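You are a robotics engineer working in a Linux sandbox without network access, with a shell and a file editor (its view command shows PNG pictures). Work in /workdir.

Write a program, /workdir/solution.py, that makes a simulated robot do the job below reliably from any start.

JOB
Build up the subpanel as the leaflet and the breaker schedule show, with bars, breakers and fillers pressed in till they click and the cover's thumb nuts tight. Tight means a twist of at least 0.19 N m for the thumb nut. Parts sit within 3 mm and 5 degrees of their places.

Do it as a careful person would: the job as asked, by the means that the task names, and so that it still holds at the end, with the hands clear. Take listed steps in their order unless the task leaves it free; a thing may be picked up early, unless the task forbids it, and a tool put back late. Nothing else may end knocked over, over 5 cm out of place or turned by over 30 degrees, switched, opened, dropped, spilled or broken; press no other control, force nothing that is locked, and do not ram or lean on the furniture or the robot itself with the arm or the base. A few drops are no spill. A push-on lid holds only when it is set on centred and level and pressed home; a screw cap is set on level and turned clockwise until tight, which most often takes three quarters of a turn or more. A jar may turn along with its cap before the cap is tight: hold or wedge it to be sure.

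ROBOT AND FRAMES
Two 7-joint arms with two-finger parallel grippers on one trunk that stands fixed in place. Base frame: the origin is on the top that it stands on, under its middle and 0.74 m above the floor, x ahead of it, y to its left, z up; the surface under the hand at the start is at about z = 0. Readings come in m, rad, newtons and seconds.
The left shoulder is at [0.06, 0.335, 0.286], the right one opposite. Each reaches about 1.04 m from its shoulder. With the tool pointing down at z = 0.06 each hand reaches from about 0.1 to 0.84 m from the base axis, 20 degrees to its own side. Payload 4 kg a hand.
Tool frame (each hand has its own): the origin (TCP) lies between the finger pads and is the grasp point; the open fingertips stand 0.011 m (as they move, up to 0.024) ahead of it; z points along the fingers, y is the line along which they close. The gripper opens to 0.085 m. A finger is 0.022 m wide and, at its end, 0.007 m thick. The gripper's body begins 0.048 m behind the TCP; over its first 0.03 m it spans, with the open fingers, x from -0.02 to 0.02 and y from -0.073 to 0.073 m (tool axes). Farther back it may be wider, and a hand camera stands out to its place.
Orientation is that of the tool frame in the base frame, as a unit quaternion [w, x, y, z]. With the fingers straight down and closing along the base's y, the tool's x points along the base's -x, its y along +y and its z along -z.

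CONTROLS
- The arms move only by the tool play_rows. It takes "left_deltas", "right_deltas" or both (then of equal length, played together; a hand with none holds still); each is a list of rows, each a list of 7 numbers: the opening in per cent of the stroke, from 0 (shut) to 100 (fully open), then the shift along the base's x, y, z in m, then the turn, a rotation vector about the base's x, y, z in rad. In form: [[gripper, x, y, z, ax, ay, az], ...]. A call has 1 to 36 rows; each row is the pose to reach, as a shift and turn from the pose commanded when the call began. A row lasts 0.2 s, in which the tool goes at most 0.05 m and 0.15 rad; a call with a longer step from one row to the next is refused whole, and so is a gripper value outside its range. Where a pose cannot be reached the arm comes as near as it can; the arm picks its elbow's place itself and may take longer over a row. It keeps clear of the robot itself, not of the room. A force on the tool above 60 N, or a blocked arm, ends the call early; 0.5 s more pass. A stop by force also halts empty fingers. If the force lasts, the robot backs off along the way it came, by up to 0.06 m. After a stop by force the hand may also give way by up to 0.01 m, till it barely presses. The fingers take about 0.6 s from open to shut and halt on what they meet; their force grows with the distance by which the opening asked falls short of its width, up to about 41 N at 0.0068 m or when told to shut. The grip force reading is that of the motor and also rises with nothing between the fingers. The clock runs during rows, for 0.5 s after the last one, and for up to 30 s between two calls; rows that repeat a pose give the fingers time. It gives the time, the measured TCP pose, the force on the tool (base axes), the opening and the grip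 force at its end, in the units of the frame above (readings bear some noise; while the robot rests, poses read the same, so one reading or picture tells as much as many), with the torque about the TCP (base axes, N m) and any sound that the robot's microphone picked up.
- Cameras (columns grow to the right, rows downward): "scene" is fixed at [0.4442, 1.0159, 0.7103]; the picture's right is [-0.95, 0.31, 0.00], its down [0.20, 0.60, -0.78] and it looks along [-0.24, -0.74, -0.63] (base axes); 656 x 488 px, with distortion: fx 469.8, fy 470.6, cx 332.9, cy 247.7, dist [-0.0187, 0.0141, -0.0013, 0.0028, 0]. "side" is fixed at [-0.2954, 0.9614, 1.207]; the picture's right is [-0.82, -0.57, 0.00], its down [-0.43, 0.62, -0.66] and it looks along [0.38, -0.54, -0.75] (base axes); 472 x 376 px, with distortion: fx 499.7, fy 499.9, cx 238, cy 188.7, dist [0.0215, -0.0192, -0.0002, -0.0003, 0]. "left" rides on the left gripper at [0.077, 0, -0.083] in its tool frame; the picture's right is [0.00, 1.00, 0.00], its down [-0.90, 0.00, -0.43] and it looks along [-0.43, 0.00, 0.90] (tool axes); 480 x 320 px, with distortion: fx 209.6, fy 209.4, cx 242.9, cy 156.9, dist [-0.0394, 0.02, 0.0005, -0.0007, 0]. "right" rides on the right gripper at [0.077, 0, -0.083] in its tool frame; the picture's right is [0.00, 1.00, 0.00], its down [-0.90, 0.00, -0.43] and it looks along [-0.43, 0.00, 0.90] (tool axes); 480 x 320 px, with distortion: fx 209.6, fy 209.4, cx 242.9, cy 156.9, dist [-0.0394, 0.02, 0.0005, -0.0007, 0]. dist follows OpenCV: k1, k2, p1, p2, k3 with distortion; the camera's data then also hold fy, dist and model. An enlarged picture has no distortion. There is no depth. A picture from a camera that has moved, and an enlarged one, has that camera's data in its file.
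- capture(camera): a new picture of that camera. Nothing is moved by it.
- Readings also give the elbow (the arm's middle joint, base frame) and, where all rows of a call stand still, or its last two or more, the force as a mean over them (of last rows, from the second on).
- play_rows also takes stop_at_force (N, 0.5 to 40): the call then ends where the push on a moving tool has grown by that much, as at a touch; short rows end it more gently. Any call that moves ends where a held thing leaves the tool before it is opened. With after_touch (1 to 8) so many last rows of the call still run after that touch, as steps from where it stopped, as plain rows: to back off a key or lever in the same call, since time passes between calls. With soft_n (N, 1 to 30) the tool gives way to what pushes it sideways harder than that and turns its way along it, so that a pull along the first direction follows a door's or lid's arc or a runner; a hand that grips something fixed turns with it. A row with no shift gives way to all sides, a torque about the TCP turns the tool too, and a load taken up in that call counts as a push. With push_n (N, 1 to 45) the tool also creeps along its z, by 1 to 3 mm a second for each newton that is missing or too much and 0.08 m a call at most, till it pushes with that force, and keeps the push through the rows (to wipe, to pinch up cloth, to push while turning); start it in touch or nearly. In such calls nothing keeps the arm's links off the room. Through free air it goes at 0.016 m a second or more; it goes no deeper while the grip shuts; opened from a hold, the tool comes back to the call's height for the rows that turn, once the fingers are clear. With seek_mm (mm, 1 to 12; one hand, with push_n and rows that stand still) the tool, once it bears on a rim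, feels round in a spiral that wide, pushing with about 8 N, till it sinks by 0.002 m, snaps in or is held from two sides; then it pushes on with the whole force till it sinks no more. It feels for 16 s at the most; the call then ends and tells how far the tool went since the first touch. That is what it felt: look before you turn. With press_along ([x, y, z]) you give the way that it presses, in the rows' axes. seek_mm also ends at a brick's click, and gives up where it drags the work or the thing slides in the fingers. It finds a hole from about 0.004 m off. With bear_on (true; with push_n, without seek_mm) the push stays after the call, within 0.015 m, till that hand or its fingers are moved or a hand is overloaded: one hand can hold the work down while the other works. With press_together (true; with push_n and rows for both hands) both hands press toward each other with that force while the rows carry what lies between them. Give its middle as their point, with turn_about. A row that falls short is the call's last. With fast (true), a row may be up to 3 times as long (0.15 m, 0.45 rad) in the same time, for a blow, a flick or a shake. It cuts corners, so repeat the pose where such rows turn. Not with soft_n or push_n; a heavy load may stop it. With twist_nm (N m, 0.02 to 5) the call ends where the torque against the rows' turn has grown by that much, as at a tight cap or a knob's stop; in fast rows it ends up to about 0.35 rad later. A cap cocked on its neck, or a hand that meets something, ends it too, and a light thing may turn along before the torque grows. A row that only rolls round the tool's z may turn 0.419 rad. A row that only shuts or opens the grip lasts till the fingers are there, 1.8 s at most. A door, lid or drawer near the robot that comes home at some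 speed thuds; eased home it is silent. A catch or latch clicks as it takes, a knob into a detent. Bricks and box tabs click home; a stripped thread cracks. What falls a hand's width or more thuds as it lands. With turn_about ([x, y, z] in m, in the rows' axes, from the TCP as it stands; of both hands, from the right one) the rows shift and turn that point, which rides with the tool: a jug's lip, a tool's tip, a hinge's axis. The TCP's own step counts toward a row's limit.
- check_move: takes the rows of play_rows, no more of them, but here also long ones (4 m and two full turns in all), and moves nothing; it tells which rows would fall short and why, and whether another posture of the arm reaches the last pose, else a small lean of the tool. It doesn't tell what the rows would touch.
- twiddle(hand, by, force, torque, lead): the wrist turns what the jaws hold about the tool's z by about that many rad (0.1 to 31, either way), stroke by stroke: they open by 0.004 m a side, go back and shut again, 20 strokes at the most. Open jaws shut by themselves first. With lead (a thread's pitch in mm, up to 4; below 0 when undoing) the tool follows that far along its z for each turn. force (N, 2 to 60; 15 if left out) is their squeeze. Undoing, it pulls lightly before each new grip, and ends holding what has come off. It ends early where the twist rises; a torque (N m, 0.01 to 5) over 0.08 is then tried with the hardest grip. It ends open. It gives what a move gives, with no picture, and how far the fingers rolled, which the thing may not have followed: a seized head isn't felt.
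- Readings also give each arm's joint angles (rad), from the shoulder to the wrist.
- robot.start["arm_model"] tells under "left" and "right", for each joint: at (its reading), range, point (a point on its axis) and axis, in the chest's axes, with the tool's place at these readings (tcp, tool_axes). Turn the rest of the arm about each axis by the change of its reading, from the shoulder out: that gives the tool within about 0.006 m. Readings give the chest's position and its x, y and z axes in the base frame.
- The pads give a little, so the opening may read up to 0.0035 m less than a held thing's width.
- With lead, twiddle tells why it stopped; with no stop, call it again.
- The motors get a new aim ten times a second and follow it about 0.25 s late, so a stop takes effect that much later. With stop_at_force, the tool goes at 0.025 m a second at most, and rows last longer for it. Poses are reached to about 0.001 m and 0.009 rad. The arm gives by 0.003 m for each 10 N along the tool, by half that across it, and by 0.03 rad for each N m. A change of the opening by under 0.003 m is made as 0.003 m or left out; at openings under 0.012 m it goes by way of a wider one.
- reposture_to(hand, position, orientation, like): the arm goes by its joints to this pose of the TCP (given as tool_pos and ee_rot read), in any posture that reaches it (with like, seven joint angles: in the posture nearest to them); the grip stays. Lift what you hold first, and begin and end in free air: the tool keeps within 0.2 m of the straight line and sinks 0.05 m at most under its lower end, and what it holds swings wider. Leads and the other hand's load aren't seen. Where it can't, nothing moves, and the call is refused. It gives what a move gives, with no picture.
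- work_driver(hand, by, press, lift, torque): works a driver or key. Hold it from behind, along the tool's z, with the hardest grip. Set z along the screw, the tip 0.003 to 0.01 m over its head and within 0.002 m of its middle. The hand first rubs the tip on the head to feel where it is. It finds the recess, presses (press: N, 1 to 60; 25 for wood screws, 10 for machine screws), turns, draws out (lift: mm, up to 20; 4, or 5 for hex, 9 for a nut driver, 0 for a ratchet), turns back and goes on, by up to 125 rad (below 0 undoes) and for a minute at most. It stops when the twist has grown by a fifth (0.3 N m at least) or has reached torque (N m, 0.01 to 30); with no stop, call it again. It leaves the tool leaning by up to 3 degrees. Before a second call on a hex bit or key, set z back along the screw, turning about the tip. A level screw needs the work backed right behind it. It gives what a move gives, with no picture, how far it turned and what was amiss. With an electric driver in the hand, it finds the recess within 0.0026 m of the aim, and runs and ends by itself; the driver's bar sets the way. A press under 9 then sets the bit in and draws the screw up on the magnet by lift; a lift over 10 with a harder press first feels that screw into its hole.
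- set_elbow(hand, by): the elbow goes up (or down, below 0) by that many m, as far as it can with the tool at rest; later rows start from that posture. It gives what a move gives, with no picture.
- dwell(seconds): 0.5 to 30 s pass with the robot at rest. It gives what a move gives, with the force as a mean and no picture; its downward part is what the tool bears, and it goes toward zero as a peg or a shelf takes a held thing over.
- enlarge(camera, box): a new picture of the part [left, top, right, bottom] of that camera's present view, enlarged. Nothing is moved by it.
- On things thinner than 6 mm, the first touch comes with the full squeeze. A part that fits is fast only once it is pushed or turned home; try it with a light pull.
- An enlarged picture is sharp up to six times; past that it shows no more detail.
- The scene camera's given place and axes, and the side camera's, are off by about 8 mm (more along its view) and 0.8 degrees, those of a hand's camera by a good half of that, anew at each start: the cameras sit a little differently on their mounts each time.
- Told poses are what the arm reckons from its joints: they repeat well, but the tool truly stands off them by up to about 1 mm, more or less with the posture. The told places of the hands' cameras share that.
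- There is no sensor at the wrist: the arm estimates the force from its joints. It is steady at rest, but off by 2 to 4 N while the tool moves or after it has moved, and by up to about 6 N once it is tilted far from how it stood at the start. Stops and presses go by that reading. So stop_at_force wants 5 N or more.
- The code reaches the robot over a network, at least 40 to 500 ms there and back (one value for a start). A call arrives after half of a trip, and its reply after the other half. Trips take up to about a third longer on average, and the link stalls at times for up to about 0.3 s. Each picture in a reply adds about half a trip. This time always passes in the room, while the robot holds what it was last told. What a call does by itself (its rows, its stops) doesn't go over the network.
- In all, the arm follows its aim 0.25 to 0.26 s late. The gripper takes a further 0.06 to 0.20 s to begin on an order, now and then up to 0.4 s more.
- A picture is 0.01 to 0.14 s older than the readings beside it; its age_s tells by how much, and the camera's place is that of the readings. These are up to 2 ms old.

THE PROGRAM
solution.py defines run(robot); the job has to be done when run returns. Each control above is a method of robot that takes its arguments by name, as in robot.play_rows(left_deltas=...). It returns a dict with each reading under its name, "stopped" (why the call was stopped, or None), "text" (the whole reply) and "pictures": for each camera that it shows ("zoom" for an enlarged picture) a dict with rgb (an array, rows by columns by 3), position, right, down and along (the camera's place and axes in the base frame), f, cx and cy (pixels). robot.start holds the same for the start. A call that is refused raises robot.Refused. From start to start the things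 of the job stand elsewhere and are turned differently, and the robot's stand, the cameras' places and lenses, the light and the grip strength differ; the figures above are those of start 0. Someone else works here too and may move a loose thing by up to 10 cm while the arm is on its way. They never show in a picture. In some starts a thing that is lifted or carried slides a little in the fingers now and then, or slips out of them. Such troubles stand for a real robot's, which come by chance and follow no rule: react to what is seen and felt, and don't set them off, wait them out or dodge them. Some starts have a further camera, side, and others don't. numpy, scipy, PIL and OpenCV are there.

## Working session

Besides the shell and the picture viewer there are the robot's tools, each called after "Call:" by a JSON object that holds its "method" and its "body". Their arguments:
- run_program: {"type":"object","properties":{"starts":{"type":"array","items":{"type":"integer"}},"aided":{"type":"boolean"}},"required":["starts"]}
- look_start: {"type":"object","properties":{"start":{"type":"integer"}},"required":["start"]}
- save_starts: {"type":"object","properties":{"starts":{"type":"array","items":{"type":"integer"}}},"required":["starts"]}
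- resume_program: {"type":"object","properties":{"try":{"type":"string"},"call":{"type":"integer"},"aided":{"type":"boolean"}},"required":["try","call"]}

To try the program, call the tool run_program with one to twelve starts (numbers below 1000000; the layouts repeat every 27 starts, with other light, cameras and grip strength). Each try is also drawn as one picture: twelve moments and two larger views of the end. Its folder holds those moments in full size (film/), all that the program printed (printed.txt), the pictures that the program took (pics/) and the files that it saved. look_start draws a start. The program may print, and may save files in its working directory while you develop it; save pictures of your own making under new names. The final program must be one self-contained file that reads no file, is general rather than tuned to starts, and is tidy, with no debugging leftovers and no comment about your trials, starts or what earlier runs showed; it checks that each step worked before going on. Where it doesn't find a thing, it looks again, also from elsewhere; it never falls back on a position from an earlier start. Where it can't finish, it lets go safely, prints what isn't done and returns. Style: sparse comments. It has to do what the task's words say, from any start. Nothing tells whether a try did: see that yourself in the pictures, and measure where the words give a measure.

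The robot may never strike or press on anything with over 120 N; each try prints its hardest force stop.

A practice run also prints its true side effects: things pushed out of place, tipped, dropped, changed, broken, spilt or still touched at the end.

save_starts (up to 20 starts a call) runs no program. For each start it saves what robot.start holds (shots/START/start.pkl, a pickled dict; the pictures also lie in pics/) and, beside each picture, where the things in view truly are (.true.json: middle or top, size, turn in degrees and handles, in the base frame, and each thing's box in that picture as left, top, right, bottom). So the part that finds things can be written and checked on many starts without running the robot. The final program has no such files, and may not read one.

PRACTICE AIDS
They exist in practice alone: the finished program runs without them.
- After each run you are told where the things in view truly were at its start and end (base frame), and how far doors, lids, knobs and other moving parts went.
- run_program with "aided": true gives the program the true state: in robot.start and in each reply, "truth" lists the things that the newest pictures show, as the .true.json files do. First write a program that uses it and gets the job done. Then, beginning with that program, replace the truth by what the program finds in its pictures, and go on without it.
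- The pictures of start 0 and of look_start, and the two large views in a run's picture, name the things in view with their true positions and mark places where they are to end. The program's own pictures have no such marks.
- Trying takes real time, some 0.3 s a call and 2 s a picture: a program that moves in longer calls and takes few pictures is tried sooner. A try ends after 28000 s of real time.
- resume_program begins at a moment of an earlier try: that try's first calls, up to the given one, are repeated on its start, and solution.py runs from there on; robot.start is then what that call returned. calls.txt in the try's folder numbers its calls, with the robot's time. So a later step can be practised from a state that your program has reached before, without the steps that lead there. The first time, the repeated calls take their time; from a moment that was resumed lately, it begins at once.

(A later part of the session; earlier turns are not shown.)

```bash
cd /workdir; cat parts/20_arm* parts/25_calib* parts/30_table* parts/35_strays*
```

```text
# ---------------------------------------------------------------- arms

STROKE = 0.085
CAMERA_MOUNT = pose(frame(np.array([-0.9027, 0, -0.4303]), np.array([-0.4303, 0, 0.9027])),
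                    (0.0769, 0, -0.0828))
WIDE = (90, 0, 390, 200)
AIM = CAMERA_MOUNT[:3, :3] @ unit(np.array([0, -0.27, 1]))
JOINT_LOW = np.array([-2.1, -0.9, -1, 0.4, -3, -0.9, -2.9])
JOINT_HIGH = np.array([2.1, 1.6, 1, 2.55, 3, 1.98, 2.9])
INWARD_SWING = 1.72


def tool_axes(yaw, tilt=0.0, toward=0.0):
    """Fingers down with the camera on the side yaw, then leant by tilt with the wrist toward that heading."""
    return turn(tilt * heading(toward + np.pi / 2)) @ frame(heading(yaw - np.pi / 2), -Z)


def viewpoint(target, R, distance):
    return pose(R, target - R @ (CAMERA_MOUNT[:3, 3] + distance * AIM))


class Arm:
    """One arm with its gripper and camera. It is planned for with the elbow straight up."""

    def __init__(self, robot, name, readings):
        self.robot, self.name, self.readings = robot, name, readings
        model = robot.start['arm_model'][name]
        chest = pose(np.array(robot.start['chest axes']).T, robot.start['chest position'])
        joints = apply(chest, np.array(model['point']))
        tcp = apply(chest, np.array(model['tcp']))
        self.shoulder = np.r_[joints[0, :2], joints[1, 2]]
        self.lengths = np.linalg.norm(np.diff([joints[1], joints[3], joints[5], tcp], axis=0), axis=1).tolist()
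        self.side = np.sign(self.shoulder[1])
        sense = np.sign(model['axis'][0][2])
        self.senses = np.array([sense, 1, -sense, 1, -sense, 1, -sense])
        lens = robot.start['pictures'][name]
        self.focal, self.middle = lens['f'], np.array([lens['cx'], lens['cy']])
        self.camera_error, self.wood, self.box = np.eye(4), None, None
        self.grip, self.parked, self.load, self.heard = STROKE, False, None, ''

    def read(self, name):
        return np.array(self.readings[f'{self.name}_{name}'], float)

    @property
    def tool(self):
        w, x, y, z = self.read('ee_rot')
        return pose(Rotation.from_quat([x, y, z, w]).as_matrix(), self.read('tool_pos'))

    @property
    def opening(self):
        return float(self.read('grip_width'))

    @property
    def joints(self):
        return self.read('joint angles') * self.senses

    def bend(self, p, z):
        """The first six joints for a TCP at p pointing along z, and the tool's axes with the wrist untwisted."""
        upper, fore, hand = self.lengths
        dx, dy, dz = (p - hand * z - self.shoulder).tolist()
        cosine = (dx * dx + dy * dy + dz * dz - upper ** 2 - fore ** 2) / (2 * upper * fore)
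        elbow = math.acos(min(1, max(-1, cosine)))
        swing = math.atan2(dy, dx)
        lift = (math.atan2(math.hypot(dx, dy), dz)
                - math.atan2(fore * math.sin(elbow), upper + fore * math.cos(elbow)))
        forearm = turn((0, 0, swing)) @ turn((0, lift + elbow, 0))
        u = (z @ forearm).tolist()
        roll, pitch = math.atan2(u[1], u[0]), math.acos(min(1, max(-1, u[2])))
        if abs(roll) > 1.9:
            roll, pitch = wrap(roll + np.pi), -pitch
        link = forearm @ turn((-pitch * math.sin(roll), pitch * math.cos(roll), 0)) * (-1, -1, 1)
        return [swing, lift, 0, elbow, roll, pitch], link

    def posture(self, T):
        angles, link = self.bend(T[:3, 3], T[:3, 2])
        x = T[:3, 0] @ link
        return np.array(angles + [wrap(math.atan2(x[1], x[0]) - angles[4])])

    def slack(self, T):
        """The least distance of a joint from its working range's end; below 0 is out of reach."""
        angles = self.posture(T)
        x, y, _ = T[:3, 3] - self.lengths[2] * T[:3, 2]
        from_other_arm = math.hypot(x - self.shoulder[0], y + self.shoulder[1])
        return min(*(angles - JOINT_LOW).tolist(), *((JOINT_HIGH - angles) * (1, 1, 1, 3, 1, 1, 1)).tolist(),
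                   2 * (INWARD_SWING + self.side * angles[0]), 4 * (from_other_arm - 0.1))

    def arc(self, stops):
        """Poses through the stops that swing about the shoulder and keep the last joint in range."""
        wrists = np.array([T[:3, 3] - self.lengths[2] * T[:3, 2] - self.shoulder for T in stops])
        swings, radii = np.arctan2(wrists[:, 1], wrists[:, 0]), np.hypot(wrists[:, 0], wrists[:, 1])
        nodes = np.c_[swings, radii, [T[2, 3] for T in stops], [T[:3, 2] for T in stops]]
        ahead = max(wrists[:, 0].max(), 0.3)
        first, last = (self.posture(T)[[4, 6]].sum() for T in (stops[0], stops[-1]))
        twist = self.joints[[4, 6]].sum()
        first = twist + wrap(first - twist)
        lengths = np.linalg.norm(np.diff(nodes, axis=0) * (0.5, 1, 1, 0.4, 0.4, 0.4), axis=1) + 1e-4
        marks = np.r_[0, np.cumsum(lengths)] / lengths.sum()
        path = []
        for t in np.linspace(0, 1, int(max(lengths.sum() / 0.025, abs(last - first) / 0.2)) + 2)[1:]:
            swing, radius, height, *z = (np.interp(t, marks, column) for column in nodes.T)
            z = unit(np.array(z))
            p = self.shoulder + min(radius, ahead / max(np.cos(swing), 0.01)) * heading(swing) + self.lengths[2] * z
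            p[2] = height
            path.append(pose(self.bend(p, z)[1] @ turn((first + t * (last - first)) * Z), p))
        return path

    def call(self, control, **options):
        reply = getattr(self.robot, control)(**options)
        self.readings.update((key, value) for key, value in reply.items() if key.startswith(('left_', 'right_')))
        self.heard += str(reply.get('heard') or '')
        return reply

    def rows(self, poses):
        tool, last, rows = self.tool, np.zeros(3), []
        for T in poses:
            step = step_between(tool, T)
            if np.linalg.norm(step[3:] - last) > np.pi:
                step[3:] -= 2 * np.pi * unit(step[3:])
            last = step[3:]
            rows.append([100 * self.grip / STROKE, *map(float, step)])
        return rows

    def spaced(self, path, pace):
        """The way from the present pose through path, cut into steps that fit a row."""
        limits = np.array([pace, min(0.14, pace * 4)])
        nodes = [self.tool] + list(path)
        steps = [step_between(A, B) for A, B in zip(nodes, nodes[1:])]
        costs = [max(1e-6, (np.linalg.norm(step.reshape(2, 3), axis=1) / limits).max()) for step in steps]
        marks = np.r_[0, np.cumsum(costs)]
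        poses = []
        for mark in np.linspace(0, marks[-1], int(marks[-1]) + 2)[1:]:
            k = min(np.searchsorted(marks, mark) - 1, len(steps) - 1)
            poses.append(nudged(nodes[k], steps[k] * (mark - marks[k]) / costs[k], nodes[k][:3, 3]))
        return poses

    def can_follow(self, path):
        poses = self.spaced(path, 0.045)
        poses = poses[::-1][::len(poses) // 36 + 1][::-1]
        try:
            reply = self.robot.check_move(**{f'{self.name}_deltas': self.rows(poses)})
        except self.robot.Refused:
            return False
        return 'fall short' not in reply['text']

    def follow(self, path, pace=0.04, rest=0, **options):
        """Plays the path, and gives the last reply; a stop ends it early."""
        self.parked = False
        poses = self.spaced(path, pace)
        poses += poses[-1:] * rest
        for first in range(0, len(poses), 36):
            reply = self.call('play_rows', **{f'{self.name}_deltas': self.rows(poses[first:first + 36])}, **options)
            if reply['stopped']:
                break
        return reply

    def set_grip(self, opening):
        self.grip = min(STROKE, max(0.0, opening))
        return self.call('play_rows', **{f'{self.name}_deltas': [[100 * self.grip / STROKE] + [0.0] * 6] * 2})

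    def is_at(self, T, within=0.004):
        step = step_between(self.tool, T)
        return np.linalg.norm(step[:3]) < within and np.linalg.norm(step[3:]) < 8 * within

    def is_twisted(self):
        return (np.abs(wrap(self.joints - self.posture(self.tool))) > (1, 1, 1, 1, 2.2, 1.2, 4)).any()

    def reposture(self, T):
        x, y, z, w = Rotation.from_matrix(T[:3, :3]).as_quat()
        try:
            self.call('reposture_to', hand=self.name, position=T[:3, 3].tolist(), orientation=[w, x, y, z],
                      like=(self.posture(T) * self.senses).tolist())
        except self.robot.Refused:
            pass

    def picture(self, box=WIDE):
        zoom = self.robot.enlarge(camera=self.name, box=[int(round(v)) for v in box])['pictures']['zoom']
        return View(zoom, self)

    def close_up(self, shape, T, margin):
        local = apply(inverse(self.tool @ CAMERA_MOUNT @ self.camera_error) @ T, shape.corners)
        uv = self.middle + self.focal * local[:, :2] / np.maximum(local[:, 2:], 0.02)
        uv = np.clip(uv, 0, (480, 320))
        size = np.ptp(uv, axis=0) + 2 * margin * self.focal / max(0.05, local[:, 2].mean())
        half = np.clip(max(size[0], 1.5 * size[1]), 96, 480) * np.array([1 / 2, 1 / 3])
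        middle = np.clip((uv.min(0) + uv.max(0)) / 2, half, (480, 320) - half)
        return self.picture(np.r_[middle - half, middle + half])


def is_aloft(T):
    """Whether the open hand is clear of all that can stand on the table, unseen."""
    points = apply(T, hand_shape(85).corners)
    x, y, z = points.T
    by_robot = np.hypot(x[:, None] - (0, 0.06, 0.06), y[:, None] - (0, 0.335, -0.335)).min()
    return z.min() > 0.14 and (x < np.where(z > 0.3, 0.58, 0.52)).all() and by_robot > 0.11


def orbit(arm, target, tilts, distances, count):
    """Poses for views of target from sides as different as can be."""
    leans = [(0, 0)] + list(itertools.product(np.array(tilts) * DEG, np.arange(0, 360, 30) * DEG))
    options = [viewpoint(target, tool_axes(yaw * DEG, *lean), distance)
               for lean in leans for yaw in range(0, 360, 30) for distance in distances]
    options = [T for T in options if arm.slack(T) > 0.2 and is_aloft(T)]
    chosen = options[:1]
    while options and len(chosen) < count:
        chosen.append(max(options, key=lambda T: min(
            3 * np.linalg.norm(T[:3, 2] - C[:3, 2]) + np.linalg.norm(T[:3, 0] - C[:3, 0]) for C in chosen)))
    return sorted(chosen, key=lambda T: arm.posture(T)[6])


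def calibrate(arm, views, box):
    """Sets the error of the arm's camera mount from views of the box, and gives the box's pose."""
    spread = (0.01, 0.01, 0.01, 0.02, 0.02, 0.02)
    box = shifted(box, -box[2, 3] * Z)
    for reach in (0.022, 0.006):
        sightings = []
        for view in views:
            found = search_fit(BOX, box, view, spread, reach)
            for depth in (-0.012, 0.012) * (found.support < 0.7):
                found = likeliest(found, search_fit(BOX, shifted(box, depth * view.camera[:3, 2]), view, spread, reach))
            if found.support > 0.55:
                noise = np.linalg.inv(found.information) + np.diag(np.repeat([0.4 * MM, 0.07 * DEG], 3) ** 2)
                sightings.append((view.told, inverse(view.camera) @ found.pose,
                                  np.linalg.cholesky(np.linalg.inv(noise)).T))

        def unpack(x, box=box):
            return pose(turn(x[3:6]), x[:3]), nudged(box, x[6:], box[:3, 3])

        def misfit(x):
            error, place = unpack(x)
            terms = [weight @ step_between(place, told @ error @ seen) for told, seen, weight in sightings]
            return np.concatenate(terms + [x[:6] / np.repeat([0.01, 0.02], 3), x[6:] / spread,
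                                           place[:2, 2] / 0.002])

        arm.camera_error, box = unpack(least_squares(misfit, np.zeros(12), x_scale=0.001, loss='soft_l1').x)
    return box
# ---------------------------------------------------------------- the table

class Table:
    """What stands on the table: the box with what is built into it, loose parts and other things."""

    def __init__(self, arms):
        self.box, self.built, self.parts, self.phantoms = pose(p=-Z), BOX, [], []
        self.field = self.area = self.strange = self.familiar = np.ones(TABLE.shape, bool)
        self.clutter = np.zeros(TABLE.shape, np.float32)
        self.posts = [(arm.shoulder, 0.36) for arm in arms] + [((0, 0), 2)]

    def things(self, without=()):
        return [(self.built, self.box)] + [(part.shape, part.pose) for part in self.parts if part not in without]

    def in_box(self, point, margin=0.0):
        return (np.abs(apply(inverse(self.box), point)[:2]) < BOX.corners.max(0)[:2] + margin).all()

    def forget(self, part):
        self.parts.remove(part)
        if part.score < SURE:
            self.phantoms.append(part)

    def is_credible(self, part):
        return all(np.linalg.norm(part.centre - phantom.centre) > 0.02 for phantom in self.phantoms)

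    def map_clutter(self, views, place=None):
        """Heights for whatever is neither wood nor a known thing; cards at the back rise toward the wall."""
        bare, odd = np.zeros((2, 2, *TABLE.shape), np.uint8)
        seen = np.zeros(TABLE.shape, bool)
        for view in views:
            mask = (view.foreground > 0.5).astype(np.float32)
            known = view.silhouette(self.things(), 5)
            mask[known & (mask > 0)] = 0.5
            for level, height in enumerate((0.01, 0.025)):
                values = view.on_plane(mask, height, np.nan)
                bare[level] += values < 0.25
                odd[level] += values > 0.75
                seen |= np.isfinite(values)
        strange = ((odd > ~self.strange) & (bare == 0)).any(0)
        if place is not None:
            seen &= TABLE.paint([drum(0.2, 0, 1, *place[:2])]) > 0
        self.strange = np.where(seen, strange, self.strange) & (cv2.dilate(footprints(self.things()), disc(5)) == 0)
        clutter = cv2.morphologyEx(self.strange.astype(np.uint8), cv2.MORPH_OPEN, disc(1))
        clutter = cv2.morphologyEx(clutter, cv2.MORPH_CLOSE, disc(9))
        clutter = cv2.morphologyEx(clutter, cv2.MORPH_OPEN, disc(4))
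        x = TABLE.low[0] + CELL * np.arange(TABLE.shape[0])[:, None]
        front = np.maximum.accumulate(np.where(clutter, -1, x), 0)
        heights = np.where(front > 0.45, np.clip(1.9 * (x - front), 0.01, 0.28), 0.04) * clutter
        wall = np.maximum(maximum_filter1d(front[-1], 250), 0.66)
        self.clutter = np.where(x > wall, 2, heights).astype(np.float32)

    def unexplained(self, view):
        """Where in the view a fallen part may show: not on wood, and less so on a known part."""
        loose = [(part.shape, part.pose) for part in self.parts if part.kind != 'cover']
        return (cv2.dilate(view.foreground, disc(4)) * (1 - 0.5 * view.silhouette(loose, 2))).astype(np.float32)

    def mark_out(self):
        """Parts are set down in the field, where the job's things lie, and looked for in the area around it."""
        hull = TABLE.paint([np.vstack([apply(T, shape.corners) for shape, T in self.things()])])
        beyond = CELL * cv2.distanceTransform(1 - hull, cv2.DIST_L2, 5)
        bulky = cv2.morphologyEx((self.clutter > 0).astype(np.uint8), cv2.MORPH_OPEN, np.ones((45, 45)))
        self.field, self.area = beyond < 0.02, (beyond < 0.35) & (cv2.erode(bulky, disc(4)) == 0)
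        self.familiar = cv2.dilate(self.strange.astype(np.uint8), disc(5)) > 0

    def oddities(self):
        """Places of unknown things that have turned up since the first survey, the biggest first."""
        new = cv2.morphologyEx((self.strange & self.area & ~self.familiar).astype(np.uint8), cv2.MORPH_OPEN, disc(1))
        _, _, stats, middles = cv2.connectedComponentsWithStats(new)
        return [TABLE.point(*middles[k, ::-1]) for k in np.argsort(-stats[:, 4])[1:] if stats[k, 4] > 20]

    def surface(self, without=(), box=True):
        things = [(PAN, self.box), *self.things(without)][0 if box else 2:]
        solids = [apply(T, solid) for shape, T in things for solid in shape.solids]
        solids += [drum(0.056, 0, height, *place[:2], sides=16) for place, height in self.posts]
        tops = np.zeros_like(self.clutter)
        for solid in sorted(solids, key=lambda solid: solid[:, 2].max()):
            TABLE.paint([solid], solid[:, 2].max(), tops)
        return tops

    def heights(self, without=(), box=True):
        """What the hands keep above."""
        tops = self.surface(without, box)
        return cv2.dilate(np.maximum(self.clutter, tops + np.float32(3 * MM) * (tops > 0)), disc(2))

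    def admits(self, shape, T):
        """Whether the shape at T keeps clear of the box and of what is in it."""
        local = inverse(self.box) @ T
        points = apply(local, shape.points)
        points = points[points[:, 2] < 0.09]
        near = apply(inverse(local), self.built.points[self.built.points[:, 2] > 0.03])
        near = near[np.abs(near[:, :2]).max(1) < 0.06]
        return not (PAN.contains(points).any() or self.built.contains(points).any() or shape.contains(near).any())

    def spots(self, heights):
        """Places among the job's things, each with the radius of bare wood around it."""
        room = CELL * cv2.distanceTransform((heights == 0).astype(np.uint8), cv2.DIST_L2, 5)
        cells = 12 * np.argwhere(((room > 0.015) & self.field)[::12, ::12])
        return np.array([np.r_[TABLE.point(*cell)[:2], room[tuple(cell)]] for cell in cells]).reshape(-1, 3)


def clearance(heights, shape, T):
    points = apply(T, shape.points)
    return (points[:, 2] - heights[TABLE.cells(points)]).min()
# ---------------------------------------------------------------- parts that have fallen

RANDOM = np.random.default_rng(0)
ASPECTS = unit(RANDOM.normal(size=(400, 3))).astype(np.float32)


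@lru_cache(None)
def aspects(kind):
    """For each of the ASPECTS, some of the part's edge points seen from there, their tangents and their weight."""
    shape = SHAPES[kind]
    seen = [shape.visible_edges(shape.centre + 0.3 * direction)[0] for direction in ASPECTS]
    picks = np.array([indices[np.linspace(0, len(indices) - 1, 48).astype(int)] for indices in seen])
    edges = np.concatenate([shape.points[picks] - shape.centre, shape.tangents[picks]], 1)
    return edges.transpose(0, 2, 1).astype(np.float32), np.array([len(indices) for indices in seen])


def edge_evidence(kind, R, centres, view, slopes):
    """How much of the part's edges the view bears out, for each of many poses."""
    edges, weights = aspects(kind)
    to_camera = inverse(view.camera)
    R, centres = (to_camera[:3, :3] @ R).astype(np.float32), apply(to_camera, centres).astype(np.float32)
    aspect = (np.einsum('nij,ni->nj', R, centres) @ ASPECTS.T).argmin(1)
    points, tangents = np.split(R @ edges[aspect], 2, 2)
    points = points + centres[..., None]
    x, y = points[:, 0] / points[:, 2], points[:, 1] / points[:, 2]
    angle = np.arctan2(x * tangents[:, 2] - tangents[:, 0], tangents[:, 1] - y * tangents[:, 2])
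    u, v = (np.clip(view.focal * w + middle + 0.5, 0, size - 1).astype(int)
            for w, middle, size in zip((x, y), view.middle, view.size))
    direction = (angle * 8 / np.pi + 16.5).astype(int) % 8
    return slopes.take((direction * view.size[1] + v) * view.size[0] + u).mean(1) * weights[aspect]


def tumbles(kind, count, chance, surface):
    """Random poses, as turns and middles, of a part that has come down where chance is high."""
    shape = SHAPES[kind]
    sides = [resting(kind, up)[:3, :3] for up in ([Z] if kind == 'cover' else (X, Y, Z, Z, -X, -Y, -Z))]
    leans = RANDOM.normal(size=(count, 3)) * RANDOM.choice([0.02, 0.15, 0.4], (count, 1))
    leans[:, 2] = 0
    R = (Rotation.from_rotvec(leans) * Rotation.from_rotvec(RANDOM.uniform(0, 2 * np.pi, (count, 1)) * Z)).as_matrix()
    R = R @ np.array(sides)[RANDOM.integers(len(sides), size=count)]
    cells = np.argwhere(chance > 0)[RANDOM.choice((chance > 0).sum(), count, p=chance[chance > 0] / chance.sum())]
    centres = np.c_[TABLE.low + CELL * cells, np.zeros(count)]
    points = np.tensordot(RANDOM.permutation(shape.points)[:60] - shape.centre, R, (1, 2)) + centres
    centres[:, 2] = (surface[TABLE.cells(points)] - points[..., 2]).max(0)
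    return R, centres


def anneal(kind, views, masks, R, centres):
    """Climbs from the best of many poses to where the views show the part's edges within their masks."""
    shape, tries, middle = SHAPES[kind], 1, centres.mean(0)
    for step, keep in ((4, 1000), (3, 400), (2, 200), (1.3, 80), (0.8, 30), (0.6, 10)):
        scores = np.zeros(len(R))
        for view, mask in zip(views, masks):
            slopes = view.slopes(step * MM * view.focal / np.linalg.norm(view.camera[:3, 3] - middle))
            slopes = np.array([mask * (image - cv2.blur(image, (25, 25)) + 0.9) - 1 for image in slopes])
            slopes[:, [0, -1]] = slopes[..., [0, -1]] = -0.1
            for k in range(0, len(R), 2000):
                scores[k:k + 2000] += edge_evidence(kind, R[k:k + 2000], centres[k:k + 2000], view, slopes)
        best = scores.reshape(-1, tries).argmax(1) + np.arange(0, len(R), tries)
        best, tries = best[np.argsort(-scores[best])], 20
        axes = R[best, :, 2:] if kind == 'nut' else R[best]
        traits = np.c_[centres[best] / 0.008, axes.reshape(len(best), -1)].round()[:20 * keep]
        best = best[np.sort(np.unique(traits, axis=0, return_index=True)[1])[:keep]]
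        moves = RANDOM.normal(size=(len(best), tries, 6)) * step * MM * np.sign(np.arange(tries))[:, None]
        moves = moves.reshape(-1, 6)
        R = Rotation.from_rotvec(1.2 * moves[:, 3:] / shape.radius).as_matrix() @ R[best].repeat(tries, 0)
        centres = centres[best].repeat(tries, 0) + 0.8 * moves[:, :3]
    return [pose(r, centre - r @ shape.centre) for r, centre in zip(R[::tries], centres[::tries])]


def changes(before, after):
    """How surely each pixel has changed since a picture from about the same place."""
    old, new = (cv2.GaussianBlur(view.edge_image[..., :3], (0, 0), 1) for view in (before, after))
    corners = apply(after.camera, block((-0.1, 0.1), (-0.1, 0.1), [0.31]))
    matrix = cv2.getPerspectiveTransform(*(view.project(corners).astype(np.float32) for view in (before, after)))
    old = cv2.warpPerspective(old, matrix, after.size, borderMode=cv2.BORDER_REPLICATE)
    new = new * np.median(old / new, axis=(0, 1))
    step = np.maximum(new - cv2.dilate(old, disc(1)), cv2.erode(old, disc(1)) - new).max(2)
    return ramp(cv2.GaussianBlur(np.clip(step, 0, 30), (0, 0), 2), 6, 12)


def find_fallen(name, views, masks, table, area):
    """The part in any pose in the area, from views with masks of where it may show, or None."""
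    kind = KINDS[name]
    shape = SHAPES[kind]
    chance = np.max([np.prod([view.on_plane(mask, z, 0.5) for view, mask in zip(views, masks)], 0)
                     for z in np.arange(0.008, 0.1, 0.012)], 0) * area
    if chance.max() < 0.1:
        return None
    surface, fits = table.surface(), []
    R, centres = map(np.concatenate, zip(*(tumbles(kind, 10000, chance.astype(float), surface) for _ in range(12))))
    for T in anneal(kind, views, masks, R, centres):
        others = neighbours(shape, T, table.things())
        found = fit(shape, T, views, (0.003,) * 3 + (0.1,) * 3, 0.003, blockers=others)
        points = apply(found.pose, shape.points)
        sunk = [other.contains(apply(inverse(at), points), -MM) for other, at in others] + [points[:, 2] < -0.002]
        allowed = np.prod([sample(mask, view.project(points[view.shows(points)])).mean()
                           for view, mask in zip(views, masks) if view.shows(points).any()])
        fits.append((found.evidence * allowed * (1 - 4 * np.any(sunk, 0).mean()), found))
    merit, found = best_of(fits)
    return Part(kind, name, found.pose, found.support, fallen=True) if merit > 0 and found.support > 0.45 else None
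```

```bash
cd /workdir; cat parts/40_plan* parts/45_steps*
```

```text
# ---------------------------------------------------------------- planning

SLACK, HOVER = 0.1, 0.1
# How much wider than a part the fingers stand to take it and to let it go.
PLAY, RELEASE = 0.009, 0.006
# The tool's pose in the part's frame; a hand that comes askew turns the part by skew as it shuts.
Grasp = namedtuple('Grasp', 'tool width play skew', defaults=(PLAY, np.eye(4)))
Move = namedtuple('Move', 'arm grasp goal')
# How far the hand may lean, and how far from upright a part may be let go to tip onto its base.
LEAN, TIPPING = 57 * DEG, {'filler': 35 * DEG, 'nut': 25 * DEG}
PAD = block(np.arange(-10, 11, 2.5), [0], np.arange(-29, 0, 2.5)) * MM
AROUND = [heading(angle * DEG) for angle in range(0, 180, 30)]

# Closing axis, width and middle (mm) of the ways to hold a part for moving it.
ON_BREAKER = [(Y, 76, (0, 0, 28)), (Y, 40, (0, 0, 59)), (Z, 45, (0, 34, 22.5)), (Z, 45, (0, -34, 22.5)),
              (Z, 60, (0, 18, 30)), (Z, 60, (0, -18, 30))]
PINCHES = {'single': ON_BREAKER + [(X, 24.8, (0, 0, 30))],
           'double': ON_BREAKER + [(X, 50.2, (0, 0, 30))],
           'bar': [(Z, 24, (0, y, 12)) for y in (0, -24, 24)] + [(X, 14, (0, 0, 9))],
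           'entry': [(Y, 13.2, (0, 0, 19)), (X, 38, (0, 0, 19))],
           'filler': [(Y, 30, (0, 0, 19)), (X, 8, (0, 0, 19)), (Y, 47.6, (0, 0, 7))],
           'nut': [(closing, 25.6, (0, 0, 12)) for closing in AROUND],
           'cover': []}

# Closing axes, width, fingertip places (mm) and leans (degrees) of the ways to hold a part for seating it.
SEAT_HOLDS = {'single': ([Y], 40, [(0, 0, 45.5)], (0, 12, 24, 36)),
              'double': ([Y], 40, [(0, 0, 45.5)], (0, 12, 24, 36)),
              'bar': ([X], 8, [(0, 24, 16.4), (0, -24, 16.4)], (0, 10, 20)),
              'entry': ([Y], 13.2, [(0, 0, 14)], (0, 12, 24)),
              'filler': ([Y], 30, [(0, 0, 8.8)], (0, 12, 24, 36)),
              'cover': ([X, Y], 24, [(0, 0, 7)], (0, 12, 24)),
              'nut': (AROUND, 25.6, [(0, 0, 5)], (0, 18))}
# The same for pressing on its top with the fingers shut.
PRESSES = {'bar': ([Y], 0, [(0, 0, 24)], (0, 12, 24)), 'filler': ([X, Y], 0, [(0, 0, 22.7)], (0, 12, 24, 36))}


def grasp_at(closing, approach, tip, width):
    return Grasp(pose(frame(closing, approach), tip - tip_reach(width) * approach), width)


def grasps_from_above(closings, width, tips, leans):
    for closing, tip, lean, s in itertools.product(closings, tips, {*leans, *(-lean for lean in leans)}, (1, -1)):
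        lift = 11 * np.sin(abs(lean) * DEG) + min(2, abs(lean) / 9)
        yield grasp_at(s * closing, turn(lean * DEG * closing) @ -Z, (tip + lift * Z) * MM, width * MM)


def loose_grasps(kind, T, bold):
    """Holds of a part as it lies, with the fingers leaning; bold ones also come off centre or askew."""
    up = T[2, :3]
    shifts = list(itertools.product((0, 0.007, -0.007), (0, 0.004, 0.009))) if bold else [(0, 0)]
    twists = np.array([(0, 0), (22, 0), (-22, 0), (0, 16), (0, -16)][:1 + 4 * bold]) * DEG
    leans = np.array([0, 20, -20, 35, -35, 45, -45, 55, -55][:5 if bold else 9]) * DEG
    for closing, width, middle in PINCHES[kind]:
        if abs(closing @ up) < (0.7 if bold else 0.35):
            down = unit(closing * (closing @ up) - up)
            across = np.cross(closing, down)
            for (aside, lift), twist, lean, s in itertools.product(shifts, twists, leans, (1, -1)):
                approach = turn(lean * closing) @ down
                tip = np.array(middle) * MM + aside * across + 0.006 * approach
                play = 0.02 if twist.any() else PLAY
                skew = turn(twist @ (down, across))
                tilt = abs(skew @ closing @ up) * (width * MM + play + 0.014) / 2
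                tip += up * (lift + max(0, 0.003 + tilt + 0.011 * abs(np.sin(lean)) - apply(T, tip)[2]))
                yield grasp_at(s * closing, approach, tip, width * MM)._replace(play=play,
                                                                                skew=pose(skew, tip - skew @ tip))


def hand_on(width, play):
    return hand_shape(round(min(STROKE, width + play) / MM))


def is_sound(shape, grasp, up):
    """Whether the open hand comes down over the part untouched, and both pads then bear on it."""
    pads = [PAD + (0, s * (grasp.width / 2 - MM), tip_reach(grasp.width)) for s in (-1, 1)]
    if min(shape.contains(apply(grasp.tool, pad)).sum() for pad in pads) < 7:
        return False
    hand, tool = hand_on(grasp.width, grasp.play), grasp.skew @ grasp.tool
    return not (shape.hides(apply(tool, hand.points[hand.points[:, 2] > -0.06]), 10 * up, MM).any()
                or hand.hides(apply(inverse(tool), shape.points), -10 * up @ tool[:3, :3], MM).any())


def sides_up(kind, toward):
    """The directions that may point up as the part is set down, the nearest to toward first."""
    ups = [s * rest.up for rest in USUAL_RESTS + ODD_RESTS if rest.kind == kind for s in (1, -1)]
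    return sorted((up for up in ups if up[2] > -0.9), key=lambda up: -up @ toward)


def settled(kind, T):
    """The pose in which a part comes to rest that is let go at T, just over the table."""
    shape, up = SHAPES[kind], T[:3, :3] @ sides_up(kind, T[2, :3])[0]
    T = nudged(T, np.r_[0, 0, 0, np.cross(up, Z) / np.sinc(np.arccos(min(1, up[2])) / np.pi)], apply(T, shape.centre))
    return shifted(T, -apply(T, shape.corners)[:, 2].min() * Z)


def best_of(options):
    """The option that begins with the greatest ease."""
    return max(options, key=lambda option: option[0], default=None)


def ranked(options):
    return sorted((option for option in options if option[0] > 0), key=lambda option: -option[0])


class Planner:
    """Finds the next move that brings a part toward its seat, as if the parts in without were gone."""

    def __init__(self, cell, part, seat=np.eye(4), without=()):
        self.table, self.arms, self.barred = cell.table, cell.arms, cell.barred
        self.kind, self.seat, self.meetings = part.kind, cell.table.box @ seat, {}
        self.heights, self.around = (self.table.heights([part, *without], box) for box in (True, False))

    @cached_property
    def seatings(self):
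        return self.ways_in(SEAT_HOLDS[self.kind])

    def ways_in(self, holds):
        """The handiest Moves that end with the part in its seat; a hand leans only where it has to."""
        angles = {'cover': [0], 'nut': range(0, 360, 30)}.get(self.kind, [0, 180])
        goals = [self.seat @ pose(turn(angle * DEG * Z)) for angle in angles]
        ways = []
        for arm, grasp in itertools.product(self.arms, grasps_from_above(*holds)):
            for ease, goal in ranked((self.ease(arm, goal, grasp, self.around), goal) for goal in goals):
                if self.table.admits(hand_on(grasp.width, RELEASE), goal @ grasp.tool):
                    straightness = grasp.tool[2, 2] ** (40 if self.kind == 'nut' else 6)
                    ways.append((min(ease, 0.5) * straightness, Move(arm, grasp, goal)))
                    break
        return [way for way in ways if way[0] > 0.7 * best_of(ways)[0]]

    def ease(self, arm, T, grasp, heights=None):
        """Above 0 where the arm can come down to this hold of the part at T; the more the better."""
        tool, heights = T @ grasp.tool, self.heights if heights is None else heights
        slack = arm.slack(tool) if -tool[2, 2] > np.cos(LEAN) else 0
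        if slack > SLACK:
            slack = min(slack, arm.slack(shifted(tool, HOVER * Z)) + 0.05)
        if slack <= SLACK or clearance(heights, hand_on(grasp.width, grasp.play), tool) < MM:
            return 0
        if any(arm is other and np.abs(step_between(tool, pose) * (5, 5, 5, 1, 1, 1)).max() < 0.15
               for other, pose in self.barred):
            return 0
        return min(slack, 0.45) + 0.2 * (clearance(heights, hand_on(grasp.width, 0.024), tool) > 0)

    def snug_ease(self, arm, T, grasp):
        """The same for a hand that may also reach into the narrows of the box."""
        ease = self.ease(arm, T, grasp)
        if not ease and self.table.in_box(T[:3, 3], 0.05):
            ease = 0.5 * self.ease(arm, T, grasp, self.around)
            return ease and ease * self.table.admits(hand_on(grasp.width, grasp.play), T @ grasp.tool)
        return ease

    def direct(self, T):
        """The best way from T straight into the seat, with its ease."""
        judge = self.snug_ease if self.table.in_box(T[:3, 3]) else self.ease
        options = ranked((judge(move.arm, T, move.grasp), ease, move) for ease, move in self.seatings
                         if T[2, 2] > 0.97 or T[2, 2] > 0.8 and is_sound(SHAPES[self.kind], move.grasp, T[2, :3]))
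        best = max(options, key=lambda option: option[0] + 4 * option[1], default=None)
        return best and best[::2]

    def holds(self, T, bold=False):
        """The sound holds of the part at T, the handiest and nearest to its middle first."""
        shape, options = SHAPES[self.kind], []
        for arm, grasp in itertools.product(self.arms, loose_grasps(self.kind, T, bold)):
            ease = (self.snug_ease if bold else self.ease)(arm, T @ grasp.skew, grasp)
            lever = np.linalg.norm(apply(inverse(grasp.tool), shape.centre)[0])
            options.append((ease * (1 - 6 * lever) * (0.6 if grasp.play > PLAY else 1), arm, grasp))
        return (option for option in ranked(options) if is_sound(shape, option[2], T[2, :3]))

    @cached_property
    def spots(self):
        return self.table.spots(self.heights)

    def can_land(self, grasp, up):
        return -grasp.tool[:3, 2] @ up > np.cos(LEAN + TIPPING.get(self.kind, 0) * up[2])

    def landings(self, arm, grasp, up, near):
        """Poses at which the arm can let go of the part so that it rests with up upward, the handiest first."""
        if not self.can_land(grasp, up):
            return
        excess = np.arccos(min(1, -grasp.tool[:3, 2] @ up)) - LEAN
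        if excess > 0:
            up = turn((excess + 2 * DEG) * unit(np.cross(grasp.tool[:3, 2], up))) @ up
        T = resting(self.kind, up)
        flat, hand = apply(T, SHAPES[self.kind].corners), apply(T @ grasp.tool, hand_on(grasp.width, 0).corners)
        raised = np.clip(1.5 * MM - hand[:, 2].min(), 0, 0.007 * (self.kind in TIPPING)) * Z
        spots = self.spots[self.spots[:, 2] > np.hypot(flat[:, 0], flat[:, 1]).max() + 0.002]
        reach = np.linalg.norm(spots[:, :2] - arm.shoulder[:2], axis=1)
        costs = (0.3 * np.linalg.norm(spots[:, :2] - near[:2], axis=1) + np.maximum(np.abs(reach - 0.42), 0.1)
                 - 2 * np.minimum(spots[:, 2], 0.07))
        chosen = []
        for spot in spots[np.argsort(costs)] * (1, 1, 0):
            if len(chosen) < 30 and all(np.linalg.norm(spot - other) > 0.05 for other in chosen):
                chosen.append(spot)
                poses = [pose(turn(yaw * DEG * Z), spot + raised) @ T for yaw in range(0, 360, 30)]
                yield from ranked((self.ease(arm, goal, grasp), goal) for goal in poses)

    def set_upright(self, arm, grasp, near, tries=90):
        """Where to stand the held part so that it can go into its seat from there."""
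        options = []
        for ease, T in itertools.islice(self.landings(arm, grasp, Z, near), tries):
            onward = self.direct(settled(self.kind, T))
            if onward:
                options.append((min(ease, onward[0]), T))
                if options[-1][0] > 0.5:
                    break
        return best_of(options)

    def by_table(self, T, tries=8):
        options = []
        for ease, arm, grasp in itertools.islice((hold for hold in self.holds(T) if self.can_land(hold[2], Z)), tries):
            landing = self.set_upright(arm, grasp, self.table.box[:3, 3], 12 * tries)
            if landing:
                options.append((min(ease, landing[0]) + 0.3 * min(-grasp.tool[2, 2], -(T @ grasp.tool)[2, 2]),
                                Move(arm, grasp, landing[1])))
                if options[-1][0] > 0.7:
                    break
        return best_of(options)

    def meeting(self, arm, grasp):
        """Where a bar held on its side is passed to the other hand: (ease, its pose, the other's hold)."""
        key = arm, (grasp.tool.round(3) + 0).tobytes()
        if key not in self.meetings:
            other, end = self.arms[arm is self.arms[0]], np.sign(grasp.tool[1, 3])
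            theirs = next(hold for hold in grasps_from_above(*SEAT_HOLDS['bar'][:3], [0])
                          if hold.tool[1, 3] * end < 0 > hold.tool[1, 0] * end)
            options = []
            for x, y, yaw in itertools.product((0.24, 0.3, 0.36), np.linspace(-0.15, 0.15, 7), range(0, 360, 15)):
                T = shifted(resting('bar', unit(Z - np.sign(grasp.tool[0, 2]) * X), (x, y), yaw * DEG), 0.13 * Z)
                if (T @ grasp.tool)[1, 2] * arm.side < -0.45:
                    slack = min(arm.slack(T @ grasp.tool), other.slack(T @ theirs.tool))
                    over_box = self.table.in_box(T[:3, 3], 0.04)
                    options.append((min(slack, 0.45) - 0.1 * over_box - 0.1 * abs(y), T, theirs))
            self.meetings[key] = best_of(options)
        return self.meetings[key]

    def by_hand(self, T):
        """A bar is taken by one end, with the camera and any lean toward that end, and passed on."""
        options = []
        for ease, arm, grasp in self.holds(T) if self.kind == 'bar' else []:
            camera, _, approach, place = grasp.tool[1]
            if abs(grasp.tool[0, 2]) > 0.8 and camera * place > 0.01 and approach * place < 1e-4:
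                meeting = self.meeting(arm, grasp)[0]
                if meeting > SLACK:
                    options.append((min(ease, meeting + 0.2) - 0.2 * abs(approach), Move(arm, grasp, None)))
        return best_of(options)

    def after_pass(self, arm, grasp):
        for _, move in self.seatings:
            if move.arm is arm and np.allclose(move.grasp.tool, grasp.tool):
                return 'seat', move
        landing = self.set_upright(arm, grasp, self.table.box[:3, 3])
        if landing is None:
            raise Trouble('there is no room to stand the bar')
        return 'set down', Move(arm, grasp, landing[1])

    def onward(self, T, tries=8):
        for action, way in (('seat', self.direct), ('pass', self.by_hand),
                            ('set down', lambda T: self.by_table(T, tries))):
            option = way(T)
            if option:
                return action, option[1]

    def set_aside(self, T, suits):
        """A Move that lays the part elsewhere at a pose that suits, if need be on another side."""
        for bold in (False, True):
            for up, holds in zip(sides_up(self.kind, T[2, :3]), itertools.tee(self.holds(T, bold), 3)):
                for _, arm, grasp in itertools.islice((hold for hold in holds if self.can_land(hold[2], up)), 8):
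                    for ease, goal in itertools.islice(self.landings(arm, grasp, up, self.table.box[:3, 3]), 0, 150, 3):
                        if ease > 0.3 and suits(settled(self.kind, goal)):
                            return 'set down', Move(arm, grasp, goal)

    def next_move(self, T):
        """What to do with the part at T, and the Move; None where there is no way."""
        if self.seatings:
            return self.onward(T) or self.set_aside(T, lambda goal: self.onward(goal, 2))
def slot(number):
    return (number - 2.5) * PITCH


# The leaflet's steps with the schedule: each part and its place (mm) in the box. The box's x runs
# along the rows from the left, its y toward the notches at the back.
STEPS = [('cable entry', (-NOTCH, 103.45, 27)), ('cable entry', (NOTCH, 103.45, 27)),
         ('neutral bar', (-HOLDER, 0, 3)), ('ground bar', (HOLDER, 0, 3)),
         ('60 A breaker', (slot(0.5), ROW, 15)), ('15 A breaker', (slot(2), ROW, 15)),
         ('20 A breaker', (slot(3), ROW, 15)), ('10 A breaker', (slot(4), ROW, 15)),
         ('20 A breaker', (slot(1), -ROW, 15)), ('30 A breaker', (slot(2.5), -ROW, 15)),
         ('15 A breaker', (slot(4), -ROW, 15)), ('20 A breaker', (slot(5), -ROW, 15)),
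         ('cover', (0, 0, RIM)),
         ('filler', (slot(5), ROW, 57.5)), ('filler', (slot(0), -ROW, 57.5)),
         ('thumb nut', (-STUD, 0, 64)), ('thumb nut', (STUD, 0, 64))]
```

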